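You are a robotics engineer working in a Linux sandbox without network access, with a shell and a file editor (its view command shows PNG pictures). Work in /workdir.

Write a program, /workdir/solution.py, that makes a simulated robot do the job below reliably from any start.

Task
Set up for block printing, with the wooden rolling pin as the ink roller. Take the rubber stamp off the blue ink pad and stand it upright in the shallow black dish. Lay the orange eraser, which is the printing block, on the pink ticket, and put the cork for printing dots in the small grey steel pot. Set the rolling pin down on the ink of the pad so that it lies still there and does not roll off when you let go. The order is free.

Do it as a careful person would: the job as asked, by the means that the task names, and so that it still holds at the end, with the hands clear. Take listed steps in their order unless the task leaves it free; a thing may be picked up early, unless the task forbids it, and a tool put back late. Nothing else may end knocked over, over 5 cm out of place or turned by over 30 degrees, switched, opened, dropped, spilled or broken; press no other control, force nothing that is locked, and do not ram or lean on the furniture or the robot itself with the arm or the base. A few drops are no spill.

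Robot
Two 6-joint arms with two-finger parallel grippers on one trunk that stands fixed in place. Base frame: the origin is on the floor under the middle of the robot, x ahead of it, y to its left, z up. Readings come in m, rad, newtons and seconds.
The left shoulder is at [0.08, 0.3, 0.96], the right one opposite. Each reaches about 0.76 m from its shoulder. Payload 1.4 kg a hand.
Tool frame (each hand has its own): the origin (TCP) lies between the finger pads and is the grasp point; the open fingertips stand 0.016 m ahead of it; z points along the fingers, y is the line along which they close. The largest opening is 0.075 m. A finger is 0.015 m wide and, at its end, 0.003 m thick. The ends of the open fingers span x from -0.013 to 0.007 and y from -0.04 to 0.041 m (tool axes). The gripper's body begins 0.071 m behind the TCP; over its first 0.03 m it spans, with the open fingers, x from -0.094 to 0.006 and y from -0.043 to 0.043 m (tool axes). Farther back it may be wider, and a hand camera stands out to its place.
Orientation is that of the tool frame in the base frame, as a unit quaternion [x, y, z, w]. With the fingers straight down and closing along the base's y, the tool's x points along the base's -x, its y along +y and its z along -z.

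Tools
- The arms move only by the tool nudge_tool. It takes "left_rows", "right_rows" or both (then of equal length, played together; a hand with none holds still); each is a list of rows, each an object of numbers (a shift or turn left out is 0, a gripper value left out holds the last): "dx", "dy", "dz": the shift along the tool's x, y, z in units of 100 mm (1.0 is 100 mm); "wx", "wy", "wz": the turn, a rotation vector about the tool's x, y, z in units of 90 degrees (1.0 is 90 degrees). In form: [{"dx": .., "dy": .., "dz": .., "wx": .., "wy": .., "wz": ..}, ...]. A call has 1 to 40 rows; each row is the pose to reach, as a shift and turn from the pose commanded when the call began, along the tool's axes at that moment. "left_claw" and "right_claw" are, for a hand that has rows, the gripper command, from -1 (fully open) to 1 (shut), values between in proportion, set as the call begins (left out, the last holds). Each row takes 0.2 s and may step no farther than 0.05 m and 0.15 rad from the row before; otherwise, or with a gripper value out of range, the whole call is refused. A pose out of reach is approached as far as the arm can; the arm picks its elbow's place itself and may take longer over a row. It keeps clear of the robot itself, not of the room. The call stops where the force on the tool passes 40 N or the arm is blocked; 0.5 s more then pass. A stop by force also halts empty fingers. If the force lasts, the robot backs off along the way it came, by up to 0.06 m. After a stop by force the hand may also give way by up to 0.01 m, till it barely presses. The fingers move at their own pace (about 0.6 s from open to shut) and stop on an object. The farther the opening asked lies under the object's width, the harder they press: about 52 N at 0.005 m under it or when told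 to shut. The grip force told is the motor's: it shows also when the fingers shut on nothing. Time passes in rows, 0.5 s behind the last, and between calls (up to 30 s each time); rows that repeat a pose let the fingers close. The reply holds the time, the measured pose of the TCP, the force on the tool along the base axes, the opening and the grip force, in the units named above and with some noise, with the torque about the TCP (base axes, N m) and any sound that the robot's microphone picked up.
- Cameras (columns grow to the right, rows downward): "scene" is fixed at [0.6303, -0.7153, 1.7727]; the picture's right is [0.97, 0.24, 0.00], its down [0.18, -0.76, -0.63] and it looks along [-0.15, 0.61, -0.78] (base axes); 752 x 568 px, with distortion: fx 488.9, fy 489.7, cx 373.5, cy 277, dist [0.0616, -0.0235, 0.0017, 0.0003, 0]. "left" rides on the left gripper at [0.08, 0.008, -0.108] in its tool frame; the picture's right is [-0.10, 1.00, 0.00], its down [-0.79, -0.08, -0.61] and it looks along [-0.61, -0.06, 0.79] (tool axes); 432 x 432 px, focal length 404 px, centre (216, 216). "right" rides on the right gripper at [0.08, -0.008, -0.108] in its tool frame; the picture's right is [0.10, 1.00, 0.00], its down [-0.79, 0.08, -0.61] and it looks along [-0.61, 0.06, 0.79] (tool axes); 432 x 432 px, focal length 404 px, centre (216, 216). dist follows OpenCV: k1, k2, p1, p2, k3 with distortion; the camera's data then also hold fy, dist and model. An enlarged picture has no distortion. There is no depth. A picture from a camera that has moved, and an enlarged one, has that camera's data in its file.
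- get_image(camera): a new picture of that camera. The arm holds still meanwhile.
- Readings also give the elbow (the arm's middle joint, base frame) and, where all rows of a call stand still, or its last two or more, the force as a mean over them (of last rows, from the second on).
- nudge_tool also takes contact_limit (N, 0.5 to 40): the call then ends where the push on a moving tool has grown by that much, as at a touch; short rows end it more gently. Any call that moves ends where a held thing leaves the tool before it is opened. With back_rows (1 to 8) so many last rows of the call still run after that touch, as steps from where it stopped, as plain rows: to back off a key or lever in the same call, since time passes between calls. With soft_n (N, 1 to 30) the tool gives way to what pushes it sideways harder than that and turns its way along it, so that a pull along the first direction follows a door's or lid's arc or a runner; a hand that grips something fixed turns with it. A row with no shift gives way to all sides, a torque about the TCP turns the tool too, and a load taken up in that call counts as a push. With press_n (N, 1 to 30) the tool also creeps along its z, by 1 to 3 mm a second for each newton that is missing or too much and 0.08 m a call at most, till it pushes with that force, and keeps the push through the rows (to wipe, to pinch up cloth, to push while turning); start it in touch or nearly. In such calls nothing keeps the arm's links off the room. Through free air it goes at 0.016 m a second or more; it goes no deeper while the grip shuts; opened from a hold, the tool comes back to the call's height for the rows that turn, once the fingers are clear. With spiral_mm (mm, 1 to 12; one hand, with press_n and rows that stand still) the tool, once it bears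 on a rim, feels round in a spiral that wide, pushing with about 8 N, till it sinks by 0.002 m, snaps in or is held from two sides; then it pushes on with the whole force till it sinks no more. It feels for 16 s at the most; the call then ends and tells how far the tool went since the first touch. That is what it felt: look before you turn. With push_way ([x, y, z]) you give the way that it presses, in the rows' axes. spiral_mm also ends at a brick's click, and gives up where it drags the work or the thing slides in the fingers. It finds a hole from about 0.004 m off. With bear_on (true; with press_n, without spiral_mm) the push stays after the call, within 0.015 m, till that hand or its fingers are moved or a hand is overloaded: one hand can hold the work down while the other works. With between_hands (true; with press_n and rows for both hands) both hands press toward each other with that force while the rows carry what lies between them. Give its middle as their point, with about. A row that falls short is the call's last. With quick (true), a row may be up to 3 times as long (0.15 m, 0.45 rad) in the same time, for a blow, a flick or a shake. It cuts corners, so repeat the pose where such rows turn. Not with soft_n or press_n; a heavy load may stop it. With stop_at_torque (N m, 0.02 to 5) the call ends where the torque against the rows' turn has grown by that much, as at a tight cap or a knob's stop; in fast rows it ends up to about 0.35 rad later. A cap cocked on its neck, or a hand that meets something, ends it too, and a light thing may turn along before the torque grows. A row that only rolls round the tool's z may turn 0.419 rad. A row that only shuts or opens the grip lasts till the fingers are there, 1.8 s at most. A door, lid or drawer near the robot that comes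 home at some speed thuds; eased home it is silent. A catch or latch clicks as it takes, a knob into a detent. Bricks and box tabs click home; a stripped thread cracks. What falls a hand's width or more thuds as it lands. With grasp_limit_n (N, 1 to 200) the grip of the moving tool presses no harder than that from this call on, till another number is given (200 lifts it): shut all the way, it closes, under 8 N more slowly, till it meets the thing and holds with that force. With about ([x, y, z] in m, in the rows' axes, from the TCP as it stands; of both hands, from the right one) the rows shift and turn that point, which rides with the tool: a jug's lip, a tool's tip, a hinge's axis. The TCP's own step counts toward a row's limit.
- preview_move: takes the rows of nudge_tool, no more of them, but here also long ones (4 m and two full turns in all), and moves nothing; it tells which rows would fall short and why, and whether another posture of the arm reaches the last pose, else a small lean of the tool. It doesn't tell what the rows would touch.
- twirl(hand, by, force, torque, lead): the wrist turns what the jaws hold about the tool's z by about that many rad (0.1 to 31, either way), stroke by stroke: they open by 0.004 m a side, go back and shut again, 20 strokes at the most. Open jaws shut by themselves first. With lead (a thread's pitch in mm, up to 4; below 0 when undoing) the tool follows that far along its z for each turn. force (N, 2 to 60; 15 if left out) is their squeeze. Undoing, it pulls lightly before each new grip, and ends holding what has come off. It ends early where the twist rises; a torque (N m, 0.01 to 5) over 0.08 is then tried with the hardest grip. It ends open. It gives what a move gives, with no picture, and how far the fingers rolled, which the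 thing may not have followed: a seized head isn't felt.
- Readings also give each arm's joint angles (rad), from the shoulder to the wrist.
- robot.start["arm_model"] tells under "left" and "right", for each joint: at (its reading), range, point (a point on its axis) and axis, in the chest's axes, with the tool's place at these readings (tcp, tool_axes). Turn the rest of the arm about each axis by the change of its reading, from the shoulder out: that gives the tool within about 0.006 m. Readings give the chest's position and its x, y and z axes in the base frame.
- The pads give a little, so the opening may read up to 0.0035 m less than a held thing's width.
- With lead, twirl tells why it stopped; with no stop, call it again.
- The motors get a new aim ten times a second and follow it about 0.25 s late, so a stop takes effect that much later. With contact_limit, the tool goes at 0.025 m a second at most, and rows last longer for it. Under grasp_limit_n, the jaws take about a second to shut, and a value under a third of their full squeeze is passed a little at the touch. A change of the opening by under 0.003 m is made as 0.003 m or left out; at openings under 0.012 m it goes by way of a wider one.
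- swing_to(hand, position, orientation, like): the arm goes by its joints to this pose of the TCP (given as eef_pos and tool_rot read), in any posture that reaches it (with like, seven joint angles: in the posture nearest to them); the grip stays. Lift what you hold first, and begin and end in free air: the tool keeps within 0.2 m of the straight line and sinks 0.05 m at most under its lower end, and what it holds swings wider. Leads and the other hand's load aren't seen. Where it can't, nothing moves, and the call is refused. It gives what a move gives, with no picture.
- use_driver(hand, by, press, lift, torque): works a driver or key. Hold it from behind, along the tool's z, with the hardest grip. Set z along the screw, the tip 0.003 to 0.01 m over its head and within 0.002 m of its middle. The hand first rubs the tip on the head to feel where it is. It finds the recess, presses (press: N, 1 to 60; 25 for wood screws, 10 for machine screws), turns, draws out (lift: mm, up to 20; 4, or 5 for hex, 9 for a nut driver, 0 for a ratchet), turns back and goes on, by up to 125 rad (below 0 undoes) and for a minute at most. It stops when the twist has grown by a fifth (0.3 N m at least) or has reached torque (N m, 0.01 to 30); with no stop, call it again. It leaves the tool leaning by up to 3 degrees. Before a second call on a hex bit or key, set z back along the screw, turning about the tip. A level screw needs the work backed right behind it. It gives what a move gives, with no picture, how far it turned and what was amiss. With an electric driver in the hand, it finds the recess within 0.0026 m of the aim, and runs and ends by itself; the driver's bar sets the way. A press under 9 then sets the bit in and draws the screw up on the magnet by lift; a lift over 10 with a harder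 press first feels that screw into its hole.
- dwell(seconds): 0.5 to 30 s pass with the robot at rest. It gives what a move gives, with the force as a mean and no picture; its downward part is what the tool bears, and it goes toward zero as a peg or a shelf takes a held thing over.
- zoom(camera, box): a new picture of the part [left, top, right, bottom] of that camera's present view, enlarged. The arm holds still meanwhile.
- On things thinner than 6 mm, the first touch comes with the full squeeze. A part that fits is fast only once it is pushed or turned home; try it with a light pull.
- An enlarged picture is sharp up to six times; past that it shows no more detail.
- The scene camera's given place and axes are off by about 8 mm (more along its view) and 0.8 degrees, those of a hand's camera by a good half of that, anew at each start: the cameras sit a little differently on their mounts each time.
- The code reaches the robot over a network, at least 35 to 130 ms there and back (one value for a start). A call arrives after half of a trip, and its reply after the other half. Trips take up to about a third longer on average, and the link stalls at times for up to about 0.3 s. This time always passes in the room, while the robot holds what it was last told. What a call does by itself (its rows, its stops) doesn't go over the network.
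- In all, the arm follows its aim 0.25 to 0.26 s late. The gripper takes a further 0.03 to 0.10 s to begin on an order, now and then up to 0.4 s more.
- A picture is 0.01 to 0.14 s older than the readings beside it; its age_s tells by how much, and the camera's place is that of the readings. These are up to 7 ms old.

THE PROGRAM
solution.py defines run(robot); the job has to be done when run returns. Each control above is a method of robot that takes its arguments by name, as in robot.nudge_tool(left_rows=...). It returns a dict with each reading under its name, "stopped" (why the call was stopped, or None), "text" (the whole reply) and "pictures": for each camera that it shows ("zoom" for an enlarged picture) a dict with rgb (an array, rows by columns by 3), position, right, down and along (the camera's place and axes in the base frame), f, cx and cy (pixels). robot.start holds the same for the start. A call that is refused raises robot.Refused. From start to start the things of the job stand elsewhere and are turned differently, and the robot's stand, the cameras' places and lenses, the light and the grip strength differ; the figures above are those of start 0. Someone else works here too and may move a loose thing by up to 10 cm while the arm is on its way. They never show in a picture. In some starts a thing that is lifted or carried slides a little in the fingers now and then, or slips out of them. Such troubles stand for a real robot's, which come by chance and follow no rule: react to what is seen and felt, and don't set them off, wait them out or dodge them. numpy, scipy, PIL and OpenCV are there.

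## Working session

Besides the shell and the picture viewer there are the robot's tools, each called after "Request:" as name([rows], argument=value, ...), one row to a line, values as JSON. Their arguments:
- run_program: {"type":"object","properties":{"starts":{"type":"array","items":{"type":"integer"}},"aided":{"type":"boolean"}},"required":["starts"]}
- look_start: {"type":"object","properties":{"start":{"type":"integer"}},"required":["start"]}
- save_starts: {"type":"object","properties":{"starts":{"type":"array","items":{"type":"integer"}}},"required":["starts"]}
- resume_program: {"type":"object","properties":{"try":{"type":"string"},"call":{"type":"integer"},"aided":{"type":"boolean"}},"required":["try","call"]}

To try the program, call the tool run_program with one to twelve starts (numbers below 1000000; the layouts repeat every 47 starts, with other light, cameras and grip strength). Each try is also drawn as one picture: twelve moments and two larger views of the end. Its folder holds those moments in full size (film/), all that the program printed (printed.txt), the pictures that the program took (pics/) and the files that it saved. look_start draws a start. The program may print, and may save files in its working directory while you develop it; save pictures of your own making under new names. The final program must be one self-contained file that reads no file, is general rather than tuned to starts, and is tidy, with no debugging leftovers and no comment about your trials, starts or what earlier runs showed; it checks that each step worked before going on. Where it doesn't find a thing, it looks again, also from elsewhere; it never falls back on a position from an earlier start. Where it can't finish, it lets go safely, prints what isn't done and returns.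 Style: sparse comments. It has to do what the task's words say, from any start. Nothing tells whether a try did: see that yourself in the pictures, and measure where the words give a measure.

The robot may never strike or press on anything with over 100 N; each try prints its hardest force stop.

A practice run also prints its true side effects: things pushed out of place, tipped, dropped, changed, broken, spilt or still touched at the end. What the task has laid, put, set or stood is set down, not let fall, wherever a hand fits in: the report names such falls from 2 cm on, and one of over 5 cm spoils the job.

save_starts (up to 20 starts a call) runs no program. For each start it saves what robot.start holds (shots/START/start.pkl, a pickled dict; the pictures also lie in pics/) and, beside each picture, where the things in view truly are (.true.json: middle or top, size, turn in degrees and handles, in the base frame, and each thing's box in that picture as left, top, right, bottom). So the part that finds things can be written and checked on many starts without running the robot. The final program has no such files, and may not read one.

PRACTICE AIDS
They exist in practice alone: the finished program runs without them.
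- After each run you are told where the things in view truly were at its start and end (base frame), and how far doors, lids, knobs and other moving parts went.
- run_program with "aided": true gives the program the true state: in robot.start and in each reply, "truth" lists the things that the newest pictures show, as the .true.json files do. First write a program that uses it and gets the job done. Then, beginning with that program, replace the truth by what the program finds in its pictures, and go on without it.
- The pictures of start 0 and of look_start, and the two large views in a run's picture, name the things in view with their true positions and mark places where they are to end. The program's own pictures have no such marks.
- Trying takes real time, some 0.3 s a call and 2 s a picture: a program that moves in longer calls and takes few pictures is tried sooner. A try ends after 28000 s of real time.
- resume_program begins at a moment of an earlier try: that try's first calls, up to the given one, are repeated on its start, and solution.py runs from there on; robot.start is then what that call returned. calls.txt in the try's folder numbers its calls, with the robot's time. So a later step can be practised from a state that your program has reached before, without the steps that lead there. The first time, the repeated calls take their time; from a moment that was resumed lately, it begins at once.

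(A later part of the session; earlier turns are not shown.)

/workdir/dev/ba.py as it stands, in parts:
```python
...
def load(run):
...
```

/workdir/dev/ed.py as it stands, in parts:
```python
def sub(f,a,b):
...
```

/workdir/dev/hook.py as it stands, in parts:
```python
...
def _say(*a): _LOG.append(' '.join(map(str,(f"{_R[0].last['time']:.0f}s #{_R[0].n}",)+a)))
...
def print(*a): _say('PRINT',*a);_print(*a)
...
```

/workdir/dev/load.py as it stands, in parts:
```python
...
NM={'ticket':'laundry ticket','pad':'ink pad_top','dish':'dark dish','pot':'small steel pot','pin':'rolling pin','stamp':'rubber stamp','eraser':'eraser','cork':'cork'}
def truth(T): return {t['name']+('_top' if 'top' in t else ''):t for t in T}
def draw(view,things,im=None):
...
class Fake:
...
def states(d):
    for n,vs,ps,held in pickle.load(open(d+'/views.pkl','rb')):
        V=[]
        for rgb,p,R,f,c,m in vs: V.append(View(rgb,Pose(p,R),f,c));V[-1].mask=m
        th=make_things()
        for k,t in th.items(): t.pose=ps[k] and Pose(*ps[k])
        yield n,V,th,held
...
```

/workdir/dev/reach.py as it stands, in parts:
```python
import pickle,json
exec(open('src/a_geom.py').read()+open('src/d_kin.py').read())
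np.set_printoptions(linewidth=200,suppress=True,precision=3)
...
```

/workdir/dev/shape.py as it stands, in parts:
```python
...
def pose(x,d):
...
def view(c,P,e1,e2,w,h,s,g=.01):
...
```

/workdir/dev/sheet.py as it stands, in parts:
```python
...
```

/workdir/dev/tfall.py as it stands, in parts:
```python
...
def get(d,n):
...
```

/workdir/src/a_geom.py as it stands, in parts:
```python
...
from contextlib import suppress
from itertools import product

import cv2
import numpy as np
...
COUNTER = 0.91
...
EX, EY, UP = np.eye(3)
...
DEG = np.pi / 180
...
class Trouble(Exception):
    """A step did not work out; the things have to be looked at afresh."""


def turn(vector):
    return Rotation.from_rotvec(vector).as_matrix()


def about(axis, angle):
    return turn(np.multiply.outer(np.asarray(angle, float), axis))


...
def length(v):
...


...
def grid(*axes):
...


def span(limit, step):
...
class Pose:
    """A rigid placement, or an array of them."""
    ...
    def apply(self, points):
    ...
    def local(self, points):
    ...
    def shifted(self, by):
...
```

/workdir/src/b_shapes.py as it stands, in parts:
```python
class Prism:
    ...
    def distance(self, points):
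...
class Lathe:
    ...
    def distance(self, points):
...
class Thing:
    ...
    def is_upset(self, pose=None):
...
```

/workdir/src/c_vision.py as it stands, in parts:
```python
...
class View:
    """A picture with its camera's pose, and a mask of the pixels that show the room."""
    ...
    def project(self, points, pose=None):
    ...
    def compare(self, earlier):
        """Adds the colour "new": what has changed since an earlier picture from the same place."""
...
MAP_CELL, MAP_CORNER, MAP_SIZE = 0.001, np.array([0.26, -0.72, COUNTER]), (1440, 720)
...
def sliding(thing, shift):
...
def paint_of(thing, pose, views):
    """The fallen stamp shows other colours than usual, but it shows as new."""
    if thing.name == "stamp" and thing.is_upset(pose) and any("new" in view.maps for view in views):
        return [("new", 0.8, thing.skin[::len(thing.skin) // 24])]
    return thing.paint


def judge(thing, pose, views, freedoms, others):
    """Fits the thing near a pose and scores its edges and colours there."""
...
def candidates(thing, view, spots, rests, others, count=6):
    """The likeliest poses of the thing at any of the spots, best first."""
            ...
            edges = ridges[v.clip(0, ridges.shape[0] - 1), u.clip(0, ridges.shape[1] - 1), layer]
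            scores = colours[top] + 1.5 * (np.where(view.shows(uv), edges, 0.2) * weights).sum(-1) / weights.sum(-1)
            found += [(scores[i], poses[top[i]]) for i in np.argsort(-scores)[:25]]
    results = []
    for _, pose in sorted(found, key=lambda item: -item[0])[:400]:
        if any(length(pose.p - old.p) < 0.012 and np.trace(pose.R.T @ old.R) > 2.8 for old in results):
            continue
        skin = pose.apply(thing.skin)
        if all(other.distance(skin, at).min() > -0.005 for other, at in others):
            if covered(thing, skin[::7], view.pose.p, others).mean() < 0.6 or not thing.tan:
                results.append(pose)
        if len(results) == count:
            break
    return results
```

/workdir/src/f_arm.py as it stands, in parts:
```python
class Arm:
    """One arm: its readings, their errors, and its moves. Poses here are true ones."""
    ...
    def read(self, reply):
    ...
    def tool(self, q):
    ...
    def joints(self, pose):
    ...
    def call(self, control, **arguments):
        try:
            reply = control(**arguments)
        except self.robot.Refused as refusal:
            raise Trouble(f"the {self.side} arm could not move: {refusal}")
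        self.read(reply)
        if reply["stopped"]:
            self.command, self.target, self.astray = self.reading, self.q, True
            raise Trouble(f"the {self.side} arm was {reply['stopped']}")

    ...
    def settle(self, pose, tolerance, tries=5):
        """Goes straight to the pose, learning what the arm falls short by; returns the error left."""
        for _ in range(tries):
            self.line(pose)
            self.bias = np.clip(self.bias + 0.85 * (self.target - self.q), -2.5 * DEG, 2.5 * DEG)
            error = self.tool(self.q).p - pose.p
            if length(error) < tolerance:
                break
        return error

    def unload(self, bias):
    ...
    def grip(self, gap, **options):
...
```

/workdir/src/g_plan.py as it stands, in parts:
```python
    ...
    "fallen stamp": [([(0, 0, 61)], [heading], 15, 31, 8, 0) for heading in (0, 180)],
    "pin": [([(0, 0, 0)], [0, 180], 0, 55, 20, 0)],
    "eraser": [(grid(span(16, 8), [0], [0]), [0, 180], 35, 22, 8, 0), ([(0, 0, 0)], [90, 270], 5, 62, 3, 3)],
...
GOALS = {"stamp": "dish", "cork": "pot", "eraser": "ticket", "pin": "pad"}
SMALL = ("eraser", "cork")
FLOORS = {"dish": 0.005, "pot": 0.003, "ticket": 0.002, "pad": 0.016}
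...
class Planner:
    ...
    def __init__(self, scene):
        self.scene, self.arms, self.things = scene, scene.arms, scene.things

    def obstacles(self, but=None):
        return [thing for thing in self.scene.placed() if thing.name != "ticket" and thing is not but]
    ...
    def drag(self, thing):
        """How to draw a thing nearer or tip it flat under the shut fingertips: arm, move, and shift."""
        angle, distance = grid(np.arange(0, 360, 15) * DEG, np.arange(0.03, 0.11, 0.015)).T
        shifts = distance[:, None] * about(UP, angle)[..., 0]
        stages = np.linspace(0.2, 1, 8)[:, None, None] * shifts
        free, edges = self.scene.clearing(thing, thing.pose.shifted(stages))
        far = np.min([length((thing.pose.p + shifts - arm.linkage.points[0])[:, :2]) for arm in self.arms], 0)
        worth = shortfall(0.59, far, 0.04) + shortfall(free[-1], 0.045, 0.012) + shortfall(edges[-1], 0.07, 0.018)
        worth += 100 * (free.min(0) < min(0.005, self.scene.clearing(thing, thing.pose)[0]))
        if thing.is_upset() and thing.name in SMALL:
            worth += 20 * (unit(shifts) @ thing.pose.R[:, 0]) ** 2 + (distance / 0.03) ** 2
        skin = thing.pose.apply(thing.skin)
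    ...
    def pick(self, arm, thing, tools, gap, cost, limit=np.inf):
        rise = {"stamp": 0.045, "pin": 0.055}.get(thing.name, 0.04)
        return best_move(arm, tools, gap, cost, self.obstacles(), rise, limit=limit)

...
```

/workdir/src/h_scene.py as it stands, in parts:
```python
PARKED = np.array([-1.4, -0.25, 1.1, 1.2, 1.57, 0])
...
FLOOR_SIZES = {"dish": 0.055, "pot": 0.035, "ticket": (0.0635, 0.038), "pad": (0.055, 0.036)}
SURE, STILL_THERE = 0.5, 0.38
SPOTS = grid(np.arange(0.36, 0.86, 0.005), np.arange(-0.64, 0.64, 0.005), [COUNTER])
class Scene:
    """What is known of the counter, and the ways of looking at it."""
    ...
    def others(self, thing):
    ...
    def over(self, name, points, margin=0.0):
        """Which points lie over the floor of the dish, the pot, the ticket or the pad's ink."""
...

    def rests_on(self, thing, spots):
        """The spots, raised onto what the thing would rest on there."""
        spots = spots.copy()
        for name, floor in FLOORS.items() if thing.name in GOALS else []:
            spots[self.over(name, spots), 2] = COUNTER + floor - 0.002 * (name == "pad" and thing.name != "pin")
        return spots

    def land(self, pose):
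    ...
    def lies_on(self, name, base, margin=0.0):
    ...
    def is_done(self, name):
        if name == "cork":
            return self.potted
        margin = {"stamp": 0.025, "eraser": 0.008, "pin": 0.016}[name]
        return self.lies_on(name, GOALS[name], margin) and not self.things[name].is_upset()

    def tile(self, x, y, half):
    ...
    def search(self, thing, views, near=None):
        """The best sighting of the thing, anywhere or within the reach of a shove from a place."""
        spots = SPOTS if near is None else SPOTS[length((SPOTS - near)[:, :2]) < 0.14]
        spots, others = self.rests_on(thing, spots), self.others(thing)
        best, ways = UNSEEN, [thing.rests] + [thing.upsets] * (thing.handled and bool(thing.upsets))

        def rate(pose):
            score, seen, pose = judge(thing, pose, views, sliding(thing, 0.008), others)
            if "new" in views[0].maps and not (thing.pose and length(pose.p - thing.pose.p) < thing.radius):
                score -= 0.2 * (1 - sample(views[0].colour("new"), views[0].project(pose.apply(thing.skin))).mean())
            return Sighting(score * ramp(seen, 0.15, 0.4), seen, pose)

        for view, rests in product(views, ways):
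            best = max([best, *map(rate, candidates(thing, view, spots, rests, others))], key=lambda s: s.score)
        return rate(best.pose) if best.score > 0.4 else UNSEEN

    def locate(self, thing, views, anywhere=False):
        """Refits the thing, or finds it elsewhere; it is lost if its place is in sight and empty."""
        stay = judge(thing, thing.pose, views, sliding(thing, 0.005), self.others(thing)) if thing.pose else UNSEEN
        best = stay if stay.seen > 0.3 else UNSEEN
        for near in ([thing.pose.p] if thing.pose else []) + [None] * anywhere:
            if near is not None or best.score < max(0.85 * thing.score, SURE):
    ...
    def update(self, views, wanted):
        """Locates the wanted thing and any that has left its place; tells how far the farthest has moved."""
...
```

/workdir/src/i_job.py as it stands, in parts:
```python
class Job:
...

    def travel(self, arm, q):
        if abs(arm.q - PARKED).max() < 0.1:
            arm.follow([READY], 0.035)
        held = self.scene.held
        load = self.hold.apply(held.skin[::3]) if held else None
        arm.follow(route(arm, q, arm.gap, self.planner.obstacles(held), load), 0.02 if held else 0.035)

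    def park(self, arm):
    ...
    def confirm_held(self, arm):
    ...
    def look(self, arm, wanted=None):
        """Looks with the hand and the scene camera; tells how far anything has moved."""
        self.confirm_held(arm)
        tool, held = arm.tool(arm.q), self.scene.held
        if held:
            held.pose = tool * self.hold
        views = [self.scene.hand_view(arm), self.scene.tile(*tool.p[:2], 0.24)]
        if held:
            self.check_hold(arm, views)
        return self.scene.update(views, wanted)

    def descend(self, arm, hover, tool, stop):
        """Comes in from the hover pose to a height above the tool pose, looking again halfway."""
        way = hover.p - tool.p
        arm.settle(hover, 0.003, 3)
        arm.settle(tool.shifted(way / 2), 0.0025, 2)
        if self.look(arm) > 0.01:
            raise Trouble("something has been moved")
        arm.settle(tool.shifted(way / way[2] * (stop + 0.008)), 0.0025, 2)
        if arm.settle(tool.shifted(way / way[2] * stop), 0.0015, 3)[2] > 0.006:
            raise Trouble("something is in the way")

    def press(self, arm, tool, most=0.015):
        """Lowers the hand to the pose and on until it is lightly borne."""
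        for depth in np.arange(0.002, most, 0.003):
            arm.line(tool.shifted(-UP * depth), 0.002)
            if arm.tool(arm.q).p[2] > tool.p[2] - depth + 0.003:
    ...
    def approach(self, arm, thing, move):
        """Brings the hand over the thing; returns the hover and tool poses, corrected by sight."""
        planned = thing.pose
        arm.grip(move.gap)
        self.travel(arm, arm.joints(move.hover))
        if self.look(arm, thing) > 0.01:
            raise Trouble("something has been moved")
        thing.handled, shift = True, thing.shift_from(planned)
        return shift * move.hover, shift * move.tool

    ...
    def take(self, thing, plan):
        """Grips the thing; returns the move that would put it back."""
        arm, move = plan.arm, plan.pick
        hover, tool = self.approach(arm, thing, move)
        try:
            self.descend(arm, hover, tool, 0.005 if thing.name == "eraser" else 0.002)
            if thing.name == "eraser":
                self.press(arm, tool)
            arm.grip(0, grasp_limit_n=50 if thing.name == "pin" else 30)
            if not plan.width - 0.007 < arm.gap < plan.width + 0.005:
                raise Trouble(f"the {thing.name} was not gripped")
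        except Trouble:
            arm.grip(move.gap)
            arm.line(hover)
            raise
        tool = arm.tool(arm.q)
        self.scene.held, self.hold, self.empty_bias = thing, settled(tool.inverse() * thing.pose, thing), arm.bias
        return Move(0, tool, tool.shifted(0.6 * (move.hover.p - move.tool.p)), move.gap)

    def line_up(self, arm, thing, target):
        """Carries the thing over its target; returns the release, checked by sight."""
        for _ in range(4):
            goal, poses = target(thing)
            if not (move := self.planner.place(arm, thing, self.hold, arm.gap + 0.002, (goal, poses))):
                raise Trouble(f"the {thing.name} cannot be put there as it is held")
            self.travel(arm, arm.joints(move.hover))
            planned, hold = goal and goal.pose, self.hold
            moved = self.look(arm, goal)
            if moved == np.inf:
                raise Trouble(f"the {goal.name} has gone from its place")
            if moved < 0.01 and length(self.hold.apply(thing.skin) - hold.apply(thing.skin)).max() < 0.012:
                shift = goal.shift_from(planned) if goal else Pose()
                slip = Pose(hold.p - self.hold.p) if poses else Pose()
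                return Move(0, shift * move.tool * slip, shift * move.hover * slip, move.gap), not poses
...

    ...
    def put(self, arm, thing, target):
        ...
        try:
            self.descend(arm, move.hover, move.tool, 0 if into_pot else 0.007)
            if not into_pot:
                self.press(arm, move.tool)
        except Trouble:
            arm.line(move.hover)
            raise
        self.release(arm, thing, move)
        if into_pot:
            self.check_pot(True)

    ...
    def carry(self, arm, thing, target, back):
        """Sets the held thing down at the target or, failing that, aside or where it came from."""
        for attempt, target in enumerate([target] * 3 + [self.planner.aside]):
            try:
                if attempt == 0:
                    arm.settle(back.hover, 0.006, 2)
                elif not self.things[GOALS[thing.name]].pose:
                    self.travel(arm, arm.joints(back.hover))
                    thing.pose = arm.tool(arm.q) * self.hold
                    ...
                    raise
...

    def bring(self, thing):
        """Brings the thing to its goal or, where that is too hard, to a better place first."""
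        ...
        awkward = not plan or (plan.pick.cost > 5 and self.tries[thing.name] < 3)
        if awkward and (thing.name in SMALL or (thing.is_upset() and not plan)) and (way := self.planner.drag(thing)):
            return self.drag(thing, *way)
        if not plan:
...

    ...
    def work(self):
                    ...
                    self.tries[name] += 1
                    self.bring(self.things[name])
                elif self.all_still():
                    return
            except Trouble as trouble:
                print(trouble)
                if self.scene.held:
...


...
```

View /workdir/dev/s.png

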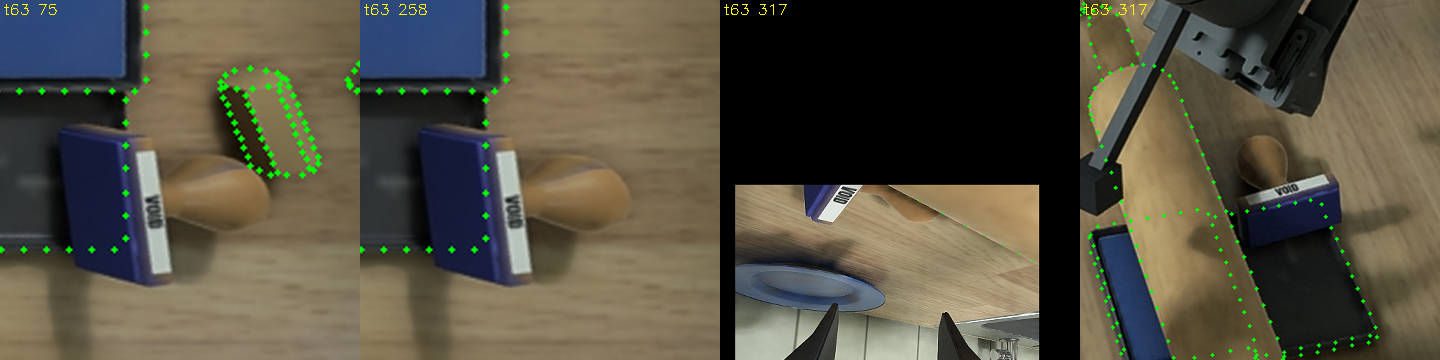

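```bash
cd /workdir; cat > dev/tlost.py <<'E'
# tlost.py RUN N name: search again in a logged survey; prints candidates against the truth
exec(open('dev/load.py').read())
def setup(run,N):
    L=pickle.load(open(f'runs/{run}/log.pkl','rb'));S=Scene(Fake(L[0][2]));first=None
    for k,V,th,held in states('runs/'+run):
        if len(V)==1 and V[0].mask.shape==MAP_SIZE[::-1]:
            if k>20 and first is None:first=V[0]
        if k==N:break
    S.things=th
    if first is not None and V[0].mask.shape==first.mask.shape:V[0].compare(first)
    T={}
    for n,kk,r in L[:N+1]:T.update(truth(r.get('truth',[])))
    return S,V,T
if __name__=='__main__':
    S,V,T=setup(sys.argv[1],int(sys.argv[2]));t=S.things[sys.argv[3]];t.handled=True;t.pose=None
    print(T[NM[t.name]]);c=np.array(T[NM[t.name]]['centre'])
    spots=S.rests_on(t,SPOTS[length((SPOTS-c)[:,:2])<.14]);oth=S.others(t)
    for rests in (t.rests,t.upsets):
        for p in candidates(t,V[0],spots,rests,oth):
            s=judge(t,p,V,sliding(t,.008),oth);print(f'{s.score:.2f} {s.seen:.1f}',s.pose.apply(np.array([[0,0,.039]]))[0]*1e3,s.pose.R[:,2])
E
python3 dev/tlost.py 017_start63 75 stamp; cat dev/tfall6.py | head -40
```

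```text
{'name': 'rubber stamp', 'centre': [0.596, -0.052, 0.929], 'size': [0.062, 0.032, 0.078], 'yaw': 3.0, 'tilt': 98, 'foot_top_z': [0.905, 0.952], 'handles': [[0.595, -0.03, 0.926]]}
0.46 0.8 [593.49 -73.29 949.  ] [0. 0. 1.]
0.39 0.7 [597.71 -82.71 949.  ] [0. 0. 1.]
0.29 0.7 [606.11 -83.58 949.  ] [0. 0. 1.]
0.33 0.6 [586.45 -80.64 949.  ] [0. 0. 1.]
0.36 0.7 [595.49 -57.29 949.  ] [0. 0. 1.]
0.31 0.7 [585.64 -68.2  949.  ] [0. 0. 1.]
0.56 0.8 [607.18 -45.18 925.5 ] [0. 1. 0.]
0.58 1.0 [ 584.69 -114.52  951.39] [0.93 0.03 0.37]
0.54 0.8 [607.2 -44.6 925.5] [-0.01  1.    0.  ]
0.52 1.0 [ 585.43 -133.99  951.39] [ 0.93 -0.01  0.37]
0.54 1.0 [ 588.24 -110.28  951.39] [ 0.93 -0.02  0.37]
0.58 1.0 [ 595.81 -122.59  933.12] [-0.93  0.16 -0.33]
exec(open('dev/tfall.py').read().split("if __name__")[0])
for d,n,xy in CASES:
    L=pickle.load(open(f'shots/0/start.pkl','rb'));S=Scene(Fake(L));V,th=get(d,n);S.things=th;t=th['stamp']
    first=[V[0] for k,V,_,h in states('runs/'+d) if len(V)==1 and V[0].rgb.shape[1]>1000][1];V[0].compare(first);t.handled=True;t.score=.77
    for guess in (None,np.add(xy,[.04,-.03])):
        t.pose=None if guess is None else Pose([*guess,COUNTER]);t0=time.time();f=S.search(t,V,t.pose and t.pose.p);S.locate(t,V,True)
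        print(d,n,f'{f.score:.2f}',t.pose and (t.is_upset(),(t.pose.apply(UP[None]*.039)[0,:2]-xy)*1e3),f'{time.time()-t0:.0f}s',end=' | ')
    print()
```

```bash
cd /workdir; cat > dev/mkcases.py <<'E'
# collects surveys in which a small thing lies somewhere unusual
exec(open('dev/load.py').read())
cases=[]
for d in sorted(glob.glob('runs/01[5-9]_*')+glob.glob('runs/0[2-9]*')):
    try:L=pickle.load(open(d+'/log.pkl','rb'))
    except Exception:continue
    if 'truth' not in L[0][2]:continue
    first=None;seen={n:[truth(L[0][2]['truth']).get(NM[n],{}).get('centre',[0,0,0])] for n in ('stamp','eraser','cork')}
    for k,vs,ps,held in pickle.load(open(d+'/views.pkl','rb')):
        if len(vs)!=1 or vs[0][5].shape!=MAP_SIZE[::-1] or k<20 or held:continue
        if first is None:first=vs[0];continue
        T={}
        for n,kk,r in L[:k+1]:T.update(truth(r.get('truth',[])))
        for n in seen:
            t=T.get(NM[n])
            if not t or t['centre'][2]<.9 or min(length(np.subtract(t['centre'],c)) for c in seen[n])<.008:continue
            seen[n].append(t['centre'])
            if n=='cork' and length(np.subtract(t['centre'],T[NM['pot']]['centre'])[:2])<.03:continue
            cases.append((d[5:],k,n,t,first,vs[0],ps))
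print(len(cases));pickle.dump(cases,open('dev/cases.pkl','wb'))
E
python3 dev/mkcases.py; cat > dev/tcases.py <<'E'
exec(open('dev/load.py').read())
start=pickle.load(open('shots/0/start.pkl','rb'));ims=[]
def mk(v):
    V=View(v[0],Pose(v[1],v[2]),v[3],v[4]);V.mask=v[5];return V
for d,k,n,t,first,v,ps in pickle.load(open('dev/cases.pkl','rb')):
    if n not in sys.argv[1].split(','):continue
    S=Scene(Fake(start));V=mk(v);V.compare(mk(first))
    for m,th in S.things.items():th.pose=ps[m] and Pose(*ps[m])
    th=S.things[n];th.pose=None;th.handled=True;th.score=.75;t0=time.time();c=np.array(t['centre'])
    f=S.search(th,[V]);o=f'{d[:3]}_{d[9:]} {k} {n} tilt {t.get("tilt",0)} z {c[2]*1e3:.0f}: {f.score:.2f}'
    if f.pose:
        mid=f.pose.apply(UP[None]*.039*(n=='stamp'))[0];o+=f' tilt {np.arccos(f.pose.R[2,2])/DEG:.0f} err {np.round((mid-c)*1e3)}'
    print(o,f'{time.time()-t0:.0f}s',flush=True);th.pose=f.pose
    im=draw(V,[th]);u=V.project(c[None])[0];s=2;M=np.array([[s,0,120-s*u[0]],[0,s,120-s*u[1]]]);im=cv2.warpAffine(im,M,(240,240));cv2.putText(im,f'{d[9:]} {k}',(3,14),0,.5,(0,255,255),1);ims.append(im)
while len(ims)%6:ims.append(ims[0]*0)
cv2.imwrite('dev/s.png',np.vstack([np.hstack(ims[i:i+6]) for i in range(0,len(ims),6)]))
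E
python3 dev/tcases.py stamp
```

```text
48
015_48 85 stamp tilt 89 z 926: 0.65 tilt 90 err [ 2.  7. -1.] 2s
015_48 160 stamp tilt 0 z 949: 0.79 tilt 0 err [2. 6. 0.] 2s
015_48 423 stamp tilt 0 z 953: 0.73 tilt 0 err [5. 6. 1.] 3s
015_49 84 stamp tilt 110 z 932: 0.69 tilt 109 err [ 4. -2.  1.] 2s
015_53 82 stamp tilt 108 z 932: 0.65 tilt 109 err [ 0. -3.  1.] 2s
015_53 141 stamp tilt 108 z 932: 0.68 tilt 109 err [ 1. -3.  1.] 2s
015_53 239 stamp tilt 108 z 932: 0.66 tilt 109 err [ 1. -3.  1.] 2s
016_100 83 stamp tilt 77 z 932: 0.66 tilt 68 err [-0. -4.  5.] 2s
016_100 127 stamp tilt 0 z 953: 0.72 tilt 0 err [-3. -3.  1.] 2s
016_55 89 stamp tilt 89 z 926: 0.68 tilt 90 err [-12.   3.  -1.] 2s
016_96 87 stamp tilt 63 z 940: 0.56 tilt 68 err [ 5. -8. -3.] 2s
017_58 73 stamp tilt 58 z 946: 0.59 tilt 68 err [ 6. -6. -4.] 2s
017_58 431 stamp tilt 89 z 926: 0.61 tilt 0 err [ -2. -10.  23.] 3s
017_58 562 stamp tilt 89 z 926: 0.70 tilt 90 err [12. -2. -1.] 4s
017_58 838 stamp tilt 0 z 949: 0.81 tilt nan err [12. -3.  0.] 3s
017_61 76 stamp tilt 108 z 936: 0.69 tilt 109 err [3. 1. 2.] 2s
017_61 125 stamp tilt 89 z 930: 0.67 tilt 90 err [3. 1. 0.] 2s
017_61 339 stamp tilt 89 z 929: 0.65 tilt 68 err [ 1. -5. 13.] 3s
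017_61 366 stamp tilt 89 z 929: 0.68 tilt 90 err [3. 1. 1.] 3s
017_61 388 stamp tilt 89 z 929: 0.68 tilt 90 err [3. 2. 1.] 3s
017_62 73 stamp tilt 0 z 953: 0.72 tilt 0 err [4. 6. 1.] 2s
017_63 75 stamp tilt 98 z 929: 0.57 tilt 68 err [-11. -63.  22.] 2s/workdir/dev/tcases.py:12: RuntimeWarning: invalid value encountered in arccos
  mid=f.pose.apply(UP[None]*.039*(n=='stamp'))[0];o+=f' tilt {np.arccos(f.pose.R[2,2])/DEG:.0f} err {np.round((mid-c)*1e3)}'
```

View /workdir/dev/s.png

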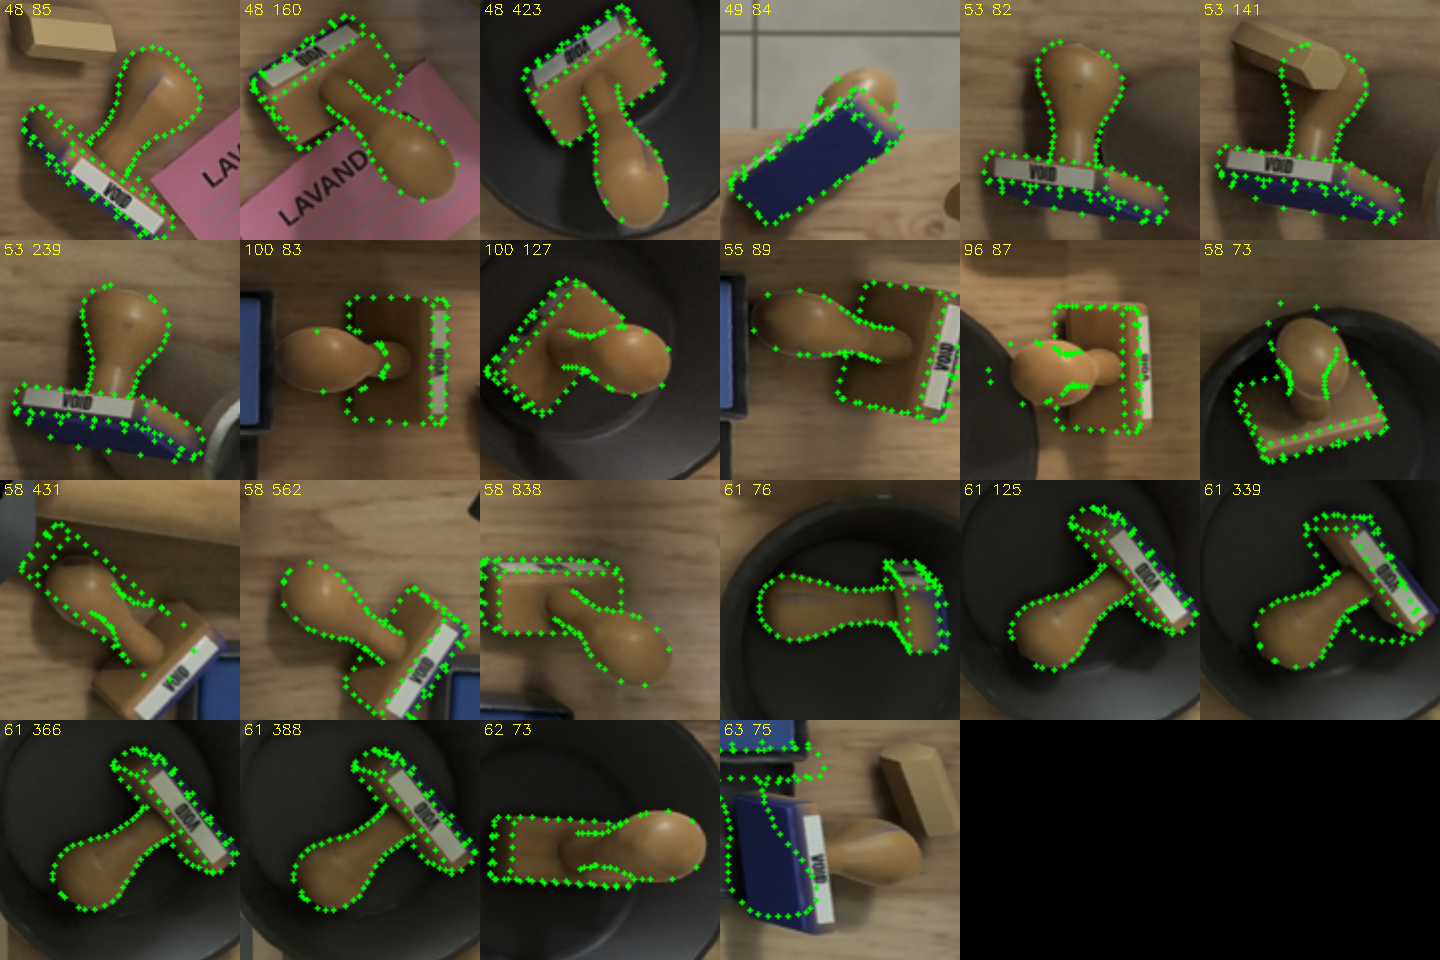

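```bash
cd /workdir; cp -r src src_v017; cat > /tmp/e.py <<'E'
exec(open('dev/ed.py').read())
H='src/h_scene.py'
sub(H,'''    def rests_on(self, thing, spots):
        """The spots, raised onto what the thing would rest on there."""
        spots = spots.copy()
        for name, floor in FLOORS.items() if thing.name in GOALS else []:
            spots[self.over(name, spots), 2] = COUNTER + floor - 0.002 * (name == "pad" and thing.name != "pin")
        return spots
''','''    def relief(self, points):
        """The height of the counter, the pad, its lid or the dish under each point."""
        height = np.full(points.shape[:-1], COUNTER)
        if pad := self.things["pad"].pose:
            x, y, _ = np.moveaxis(pad.local(points), -1, 0)
            height += (abs(x) < 0.055) * (abs(y - 0.036) < 0.072) * np.where(y < 0.036, 0.014, 0.006)
        if dish := self.things["dish"].pose:
            height += np.interp(length(dish.local(points)[..., :2]), [0.052, 0.071, 0.075], [0.005, 0.032, 0.032], right=0)
        return height

    def rests_on(self, thing, spots):
        """The spots, raised onto what the thing would rest on there."""
        spots = spots.copy()
        if thing.name in GOALS:
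            spots[:, 2] = self.relief(spots) + 0.002 * (thing.name == "pin") * self.over("pad", spots)
        return spots

    def bedded(self, thing, pose, eye):
        """A pose of rest on the relief that looks alike from the eye, and how much higher it lies."""
        tilts, rise = turn(grid(span(24, 3), span(24, 3), [0]) * DEG), 0.0
        for _ in range(2):
            middle = pose.apply(thing.skin).mean(0)
            tilted = Pose(middle, tilts) * pose.shifted(-middle)
            points = tilted.apply(thing.skin)
            lifts = (self.relief(points) - points[..., 2]).max(-1)
            pose = tilted[lifts.argmin()].shifted((eye - middle) / (eye - middle)[2] * lifts.min())
            rise += lifts.min()
        return pose, rise
''')
sub(H,'''        for view, rests in product(views, ways):
            best = max([best, *map(rate, candidates(thing, view, spots, rests, others))], key=lambda s: s.score)
''','''        for view, rests in product(views, ways):
            for found in map(rate, candidates(thing, view, spots, rests, others)):
                if thing.handled and found.score > 0.4:
                    pose, rise = self.bedded(thing, found.pose, view.pose.p)
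                    if abs(rise) > 0.002:
                        best = max(best, rate(pose), key=SCORE)
                        found = found._replace(score=found.score - 4 * abs(rise))
                best = max(best, found, key=SCORE)
''')
sub(H,'SURE, STILL_THERE = 0.5, 0.38','SURE, STILL_THERE, SCORE = 0.5, 0.38, attrgetter("score")')
sub('src/a_geom.py','from itertools import product\n','from itertools import product\nfrom operator import attrgetter\n')
V='src/c_vision.py'
sub(V,'''        return [("new", 0.8, thing.skin[::len(thing.skin) // 24])]''','''        return [("new", 0.55, thing.skin[::len(thing.skin) // 24]), ("brown", 0.25, thing.paint[0][2][:9])]''')
sub(V,'''if all(other.distance(skin, at).min() > -0.005 for other, at in others):''','''if all(other.distance(skin, at).min() > -0.005 - 0.003 * thing.handled for other, at in others):''')
E
python3 /tmp/e.py; sed -i 's/np.arccos(f.pose.R\[2,2\])/np.arccos(min(1,f.pose.R[2,2]))/' dev/tcases.py; python3 dev/tcases.py stamp
```

```text
015_48 85 stamp tilt 89 z 926: 0.62 tilt 90 err [ 2.  7. -1.] 2s
015_48 160 stamp tilt 0 z 949: 0.79 tilt 0 err [2. 6. 0.] 2s
015_48 423 stamp tilt 0 z 953: 0.73 tilt 0 err [5. 6. 1.] 3s
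015_49 84 stamp tilt 110 z 932: 0.59 tilt 109 err [ 4. -2.  1.] 2s
015_53 82 stamp tilt 108 z 932: 0.62 tilt 109 err [ 0. -3.  1.] 2s
015_53 141 stamp tilt 108 z 932: 0.64 tilt 109 err [ 1. -3.  1.] 2s
015_53 239 stamp tilt 108 z 932: 0.63 tilt 109 err [ 1. -3.  1.] 3s
016_100 83 stamp tilt 77 z 932: 0.71 tilt 75 err [-0. -5.  2.] 2s
016_100 127 stamp tilt 0 z 953: 0.72 tilt 0 err [-3. -3.  1.] 2s
016_55 89 stamp tilt 89 z 926: 0.66 tilt 90 err [-12.   2.  -0.] 2s
016_96 87 stamp tilt 63 z 940: 0.64 tilt 56 err [ 4. -6.  4.] 2s
017_58 73 stamp tilt 58 z 946: 0.67 tilt 59 err [ 8. -6.  1.] 2s
017_58 431 stamp tilt 89 z 926: 0.68 tilt 90 err [12. -2. -1.] 4s
017_58 562 stamp tilt 89 z 926: 0.72 tilt 90 err [12. -2. -1.] 5s
017_58 838 stamp tilt 0 z 949: 0.81 tilt 0 err [12. -3.  0.] 4s
017_61 76 stamp tilt 108 z 936: 0.64 tilt 109 err [3. 1. 2.] 2s
017_61 125 stamp tilt 89 z 930: 0.66 tilt 90 err [3. 1. 0.] 2s
017_61 339 stamp tilt 89 z 929: 0.65 tilt 90 err [3. 2. 1.] 3s
017_61 366 stamp tilt 89 z 929: 0.66 tilt 90 err [3. 1. 1.] 4s
017_61 388 stamp tilt 89 z 929: 0.67 tilt 90 err [3. 1. 1.] 4s
017_62 73 stamp tilt 0 z 953: 0.72 tilt 0 err [4. 6. 1.] 2s
017_63 75 stamp tilt 98 z 929: 0.58 tilt 96 err [ 5. -1. -0.] 2s
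```

```bash
cd /workdir; python3 dev/tcases.py eraser,cork | cut -c1-80
```

```text
015_48 198 cork tilt 90 z 930: 0.66 tilt 90 err [-2.  7.  0.] 1s
015_48 219 cork tilt 30 z 920: 0.64 tilt 0 err [-2.  6. -0.] 1s
015_48 288 eraser tilt 0 z 916: 0.70 tilt 0 err [-2.  5.  0.] 0s
015_48 299 eraser tilt 0 z 916: 0.76 tilt 0 err [-2.  5.  0.] 0s
015_48 336 eraser tilt 0 z 918: 0.79 tilt 0 err [ 2. 10. -2.] 0s
015_49 307 eraser tilt 0 z 918: 0.86 tilt 0 err [ 7.  3. -2.] 0s
015_53 141 cork tilt 90 z 930: 0.65 tilt 90 err [ 2. -3.  0.] 1s
015_53 163 cork tilt 30 z 920: 0.59 tilt 0 err [ 1. -3. -0.] 1s
015_53 239 eraser tilt 0 z 918: 0.84 tilt 0 err [ 1. -4. -2.] 0s
016_100 165 cork tilt 90 z 930: 0.67 tilt 90 err [ 3. -4.  0.] 1s
016_100 189 cork tilt 150 z 920: 0.64 tilt 0 err [ 2. -3. -0.] 1s
016_57 189 cork tilt 90 z 930: 0.52 tilt 90 err [ 0. 13.  0.] 0s
016_57 211 cork tilt 90 z 920: 0.70 tilt 0 err [-1. 13. -0.] 0s
017_58 166 eraser tilt 0 z 916: 0.81 tilt 0 err [11. -5.  0.] 0s
017_58 196 eraser tilt 0 z 918: 0.79 tilt 0 err [12. -1. -2.] 0s
017_61 155 cork tilt 150 z 920: 0.61 tilt 0 err [-1.  3. -0.] 1s
017_61 203 eraser tilt 0 z 916: 0.81 tilt 0 err [-0.  3.  0.] 0s
017_61 245 eraser tilt 0 z 918: 0.85 tilt 0 err [ 1.  6. -2.] 0s
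017_61 431 cork tilt 150 z 920: 0.70 tilt 0 err [-1.  2. -0.] 1s
017_62 115 cork tilt 30 z 920: 0.63 tilt 0 err [ 2.  8. -0.] 1s
017_62 148 cork tilt 33 z 921: 0.48 tilt 0 err [-1. 12. -1.] 1s
017_62 227 eraser tilt 180 z 916: 0.75 tilt 0 err [0. 8. 0.] 0s
017_62 269 eraser tilt 180 z 918: 0.80 tilt 0 err [ 0.  9. -2.] 0s
017_63 164 cork tilt 58 z 921: 0.75 tilt 30 err [ 7. -2.  0.] 1s
017_63 228 cork tilt 90 z 920: 0.65 tilt 0 err [ 7. -1. -0.] 1s
017_63 258 eraser tilt 0 z 918: 0.85 tilt 0 err [ 7. -1. -2.] 0s
```

View /workdir/dev/s.png

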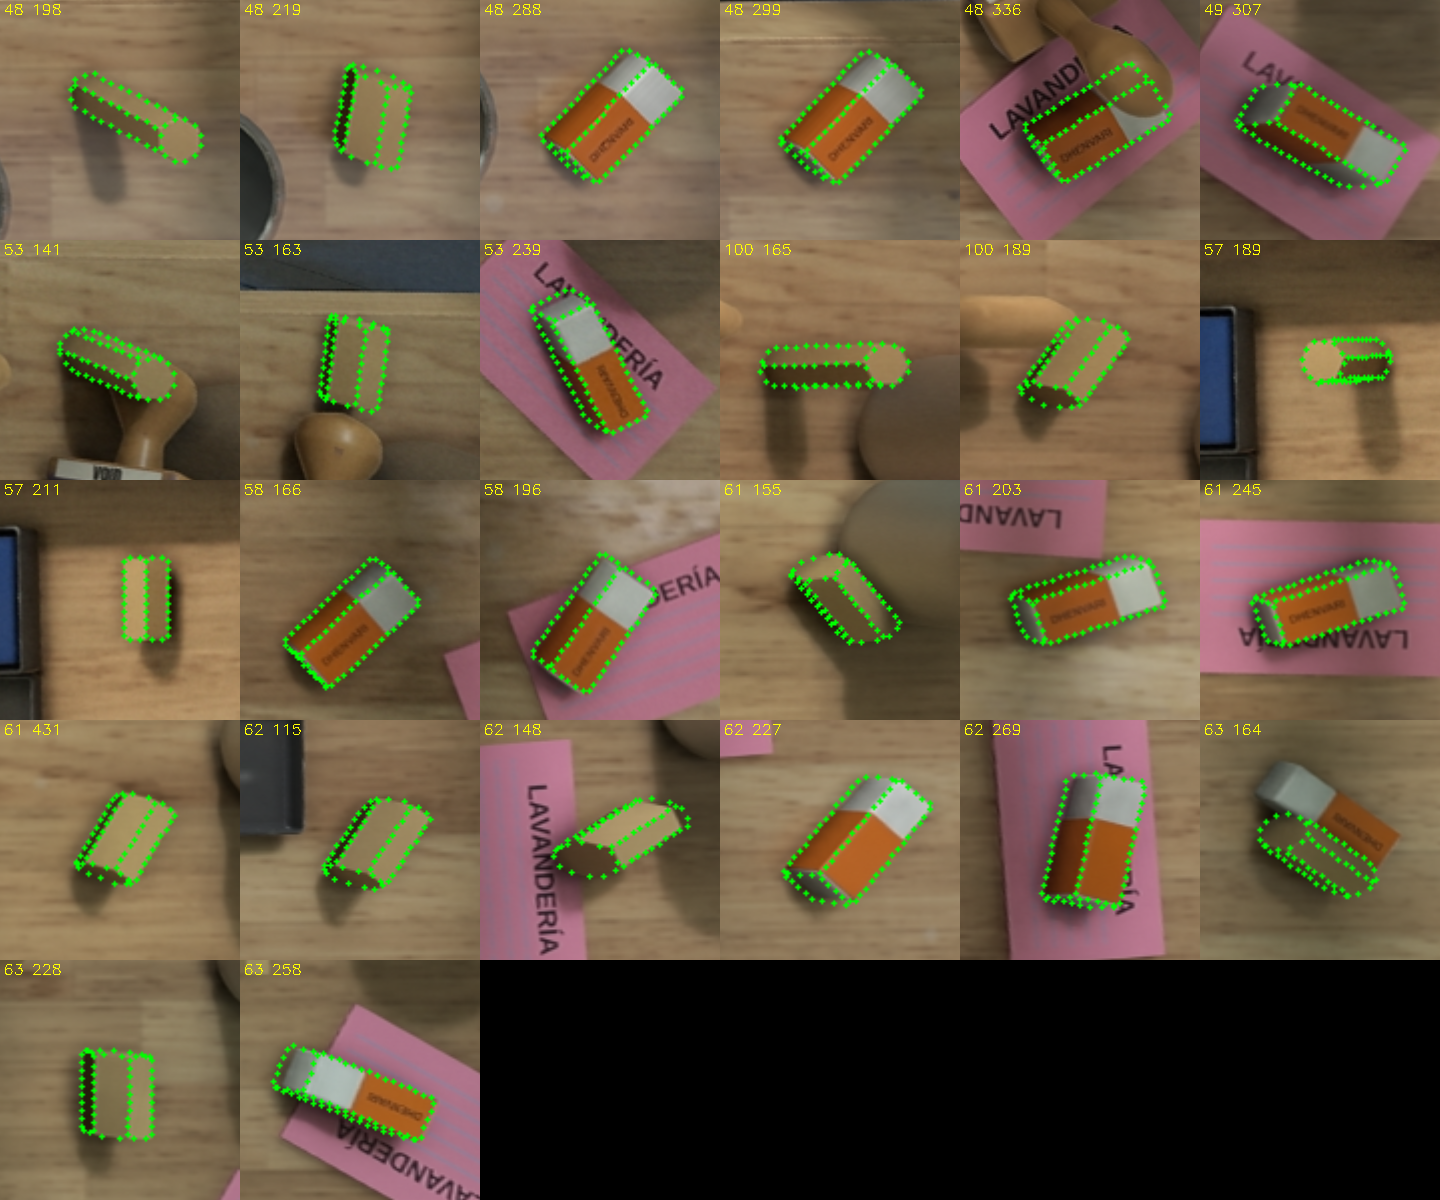

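```bash
cd /workdir; cat > /tmp/e.py <<'E'
exec(open('dev/ed.py').read())
A,F,G,H,I=['src/'+n for n in ('a_geom.py','f_arm.py','g_plan.py','h_scene.py','i_job.py')]
sub(A,'''looked at afresh."""
''','''looked at afresh."""


class Blocked(Trouble):
    """The hand or its load has met something."""


class Misjudged(Trouble):
    """Seen from close by, a thing lies a little off the place that was planned for."""
''')
sub(F,'''            raise Trouble(f"the {self.side} arm was {reply['stopped']}")''','''            raise Blocked(f"the {self.side} arm was {reply['stopped']}")''')
sub(F,'''        """Goes straight to the pose, learning what the arm falls short by; returns the error left."""
        for _ in range(tries):
            self.line(pose)
            self.bias = np.clip(self.bias + 0.85 * (self.target - self.q), -2.5 * DEG, 2.5 * DEG)
            error = self.tool(self.q).p - pose.p
            if length(error) < tolerance:
                break
        return error
''','''        """Goes straight to the pose, learning what the arm falls short by unless something stops it."""
        bias, before = self.bias, np.inf
        for _ in range(tries):
            self.line(pose)
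            error = length(self.tool(self.q).p - pose.p)
            if error > max(0.006, 0.6 * before):
                self.bias = bias
                raise Blocked("something is in the way")
            self.bias, before = np.clip(self.bias + 0.85 * (self.target - self.q), -2.5 * DEG, 2.5 * DEG), error
            if error < tolerance:
                break
''')
sub(I,'''        way = hover.p - tool.p
        arm.settle(hover, 0.003, 3)
        arm.settle(tool.shifted(way / 2), 0.0025, 2)
        if self.look(arm) > 0.01:
            raise Trouble("something has been moved")
        arm.settle(tool.shifted(way / way[2] * (stop + 0.008)), 0.0025, 2)
        if arm.settle(tool.shifted(way / way[2] * stop), 0.0015, 3)[2] > 0.006:
            raise Trouble("something is in the way")
''','''        way = hover.p - tool.p
        arm.settle(hover, 0.003, 3)
        free = arm.bias
        try:
            arm.settle(tool.shifted(way / 2), 0.0025, 2)
            self.confirm_places(arm)
            arm.settle(tool.shifted(way / way[2] * (stop + 0.008)), 0.0025, 2)
            arm.settle(tool.shifted(way / way[2] * stop), 0.0015, 3)
        except Trouble:
            arm.bias = free
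            arm.line(hover)
            raise
''')
sub(I,'''    def descend(self''','''    def confirm_places(self, arm, wanted=None):
        if (moved := self.look(arm, wanted)) > 0.01:
            raise (Misjudged if moved < 0.025 else Trouble)("something is not where it was")

    def descend(self''')
sub(I,'''        planned = thing.pose
        arm.grip(move.gap)
        self.travel(arm, arm.joints(move.hover))
        if self.look(arm, thing) > 0.01:
            raise Trouble("something has been moved")
''','''        planned = thing.pose
        self.travel(arm, arm.joints(move.hover), move.gap)
        self.confirm_places(arm, thing)
''')
sub(I,'''    def travel(self, arm, q):
        if abs(arm.q - PARKED).max() < 0.1:
''','''    def travel(self, arm, q, gap=None):
        if gap is not None:
            self.park(self.arms[arm is self.arms[0]])
            arm.grip(gap)
        if abs(arm.q - PARKED).max() < 0.1:
''')
sub(I,'''        try:
            self.descend(arm, hover, tool, 0.005 if thing.name == "eraser" else 0.002)
            if thing.name == "eraser":
                self.press(arm, tool)
            arm.grip(0, grasp_limit_n=50 if thing.name == "pin" else 30)
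            if not plan.width - 0.007 < arm.gap < plan.width + 0.005:
                raise Trouble(f"the {thing.name} was not gripped")
        except Trouble:
            arm.grip(move.gap)
            arm.line(hover)
            raise
''','''        try:
            self.descend(arm, hover, tool, 0.005 if thing.name == "eraser" else 0.002)
            if thing.name == "eraser":
                self.press(arm, tool)
            arm.grip(0, grasp_limit_n=50 if thing.name == "pin" else 30)
            if not plan.width - 0.007 < arm.gap < plan.width + 0.005:
                raise Blocked(f"the {thing.name} was not gripped")
        except Blocked:
            self.planner.failed[thing.name].append(tool.R)
            arm.grip(move.gap)
            arm.line(hover)
            raise
''')
sub(I,'''        try:
            self.descend(arm, move.hover, move.tool, 0 if into_pot else 0.007)
            if not into_pot:
                self.press(arm, move.tool)
        except Trouble:
            arm.line(move.hover)
            raise
''','''        self.descend(arm, move.hover, move.tool, 0 if into_pot else 0.007)
        if not into_pot:
            self.press(arm, move.tool)
''')
sub(I,'''        for attempt, target in enumerate([target] * 3 + [self.planner.aside]):
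            try:
                if attempt == 0:
                    arm.settle(back.hover, 0.006, 2)
                elif not self.things[GOALS[thing.name]].pose:
''','''        targets = [target] * 3 + [self.planner.aside]
        with suppress(Blocked):
            arm.settle(back.hover, 0.006, 2)
        while targets:
            target = targets.pop(0)
            try:
                if not self.things[GOALS[thing.name]].pose:
''')
sub(I,'''                self.confirm_held(arm)
                print(trouble)
''','''                self.confirm_held(arm)
                print(trouble)
                if isinstance(trouble, Blocked):
                    del targets[:-1]
''')
sub(I,'''                    self.bring(self.things[name])
''','''                    try:
                        self.bring(self.things[name])
                    except Misjudged:
                        self.bring(self.things[name])
''')
sub(I,'''        if awkward and (thing.name in SMALL or (thing.is_upset() and not plan)) and (way := self.planner.drag(thing)):
''','''        if awkward and (thing.name in SMALL or (thing.is_upset() and not plan)) and (way := self.planner.drag(thing)):
''')
sub(G,'''        self.scene, self.arms, self.things = scene, scene.arms, scene.things
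''','''        self.scene, self.arms, self.things = scene, scene.arms, scene.things
        self.failed = {name: [] for name in GOALS}
''')
sub(G,'''        rise = {"stamp": 0.045, "pin": 0.055}.get(thing.name, 0.04)
''','''        """The best of the grips, shunning the attitudes of those that have failed."""
        rise = {"stamp": 0.045, "pin": 0.055}.get(thing.name, 0.04)
        cost = cost + sum(4 * ((tools.R * R).sum((1, 2)) > 2.93) for R in self.failed[thing.name])
''')
sub(G,'''"pin": [([(0, 0, 0)], [0, 180], 0, 55, 20, 0)],''','''"pin": [([(0, 0, 0)], [0, 180], 0, 55, 20, 0), ([(0, 0, 9)], [0, 180], 0, 55, 20, 2.5)],''')
sub(G,'''        angle, distance = grid(np.arange(0, 360, 15) * DEG, np.arange(0.03, 0.11, 0.015)).T
''','''        if self.scene.over("dish", thing.pose.p, -0.02):
            return None
        angle, distance = grid(np.arange(0, 360, 15) * DEG, np.arange(0.03, 0.11, 0.015)).T
''')
sub(H,'''        margin = {"stamp": 0.025, "eraser": 0.008, "pin": 0.016}[name]
        return self.lies_on(name, GOALS[name], margin) and not self.things[name].is_upset()
''','''        thing, margin = self.things[name], {"stamp": 0.025, "eraser": 0.008, "pin": 0.016}[name]
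        if not self.lies_on(name, GOALS[name], margin) or thing.pose.R[2, 2] < np.cos(10 * DEG):
            return False
        return name != "eraser" or self.over("ticket", thing.pose.apply(thing.skin)).mean() > 0.75
''')
sub(I,'''            if not (move := self.planner.place''','''            if not (move := self.planner.place''')
E
python3 /tmp/e.py; cat >> dev/hook.py <<'E'
_line=Arm.line;_settle=Arm.settle
def _st(s,pose,*a):
    E=[]
    def line(p,*k): _line(s,p,*k);E.append(round(length(s.tool(s.q).p-pose.p)*1e3,1))
    s.line=line
    try:_settle(s,pose,*a)
    finally:
        del s.line;_say('  settle',*E)
Arm.settle=_st
E
grep -n "rests_on\|FLOORS" src/*.py | cut -c1-140
```

```text
src/g_plan.py:12:FLOORS = {"dish": 0.005, "pot": 0.003, "ticket": 0.002, "pad": 0.016}
src/g_plan.py:84:    floor = goal.pose.shifted(UP * FLOORS[goal.name])
src/g_plan.py:119:    fall = tools.apply(load[::4])[..., 2].min(1) - pot.pose.p[2] - FLOORS["pot"]
src/h_scene.py:45:    def rests_on(self, thing, spots):
src/h_scene.py:67:        spot = self.rests_on(thing, np.array([[*pose.p[:2], COUNTER]]))[0]
src/h_scene.py:113:        spots, others = self.rests_on(thing, spots), self.others(thing)
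```

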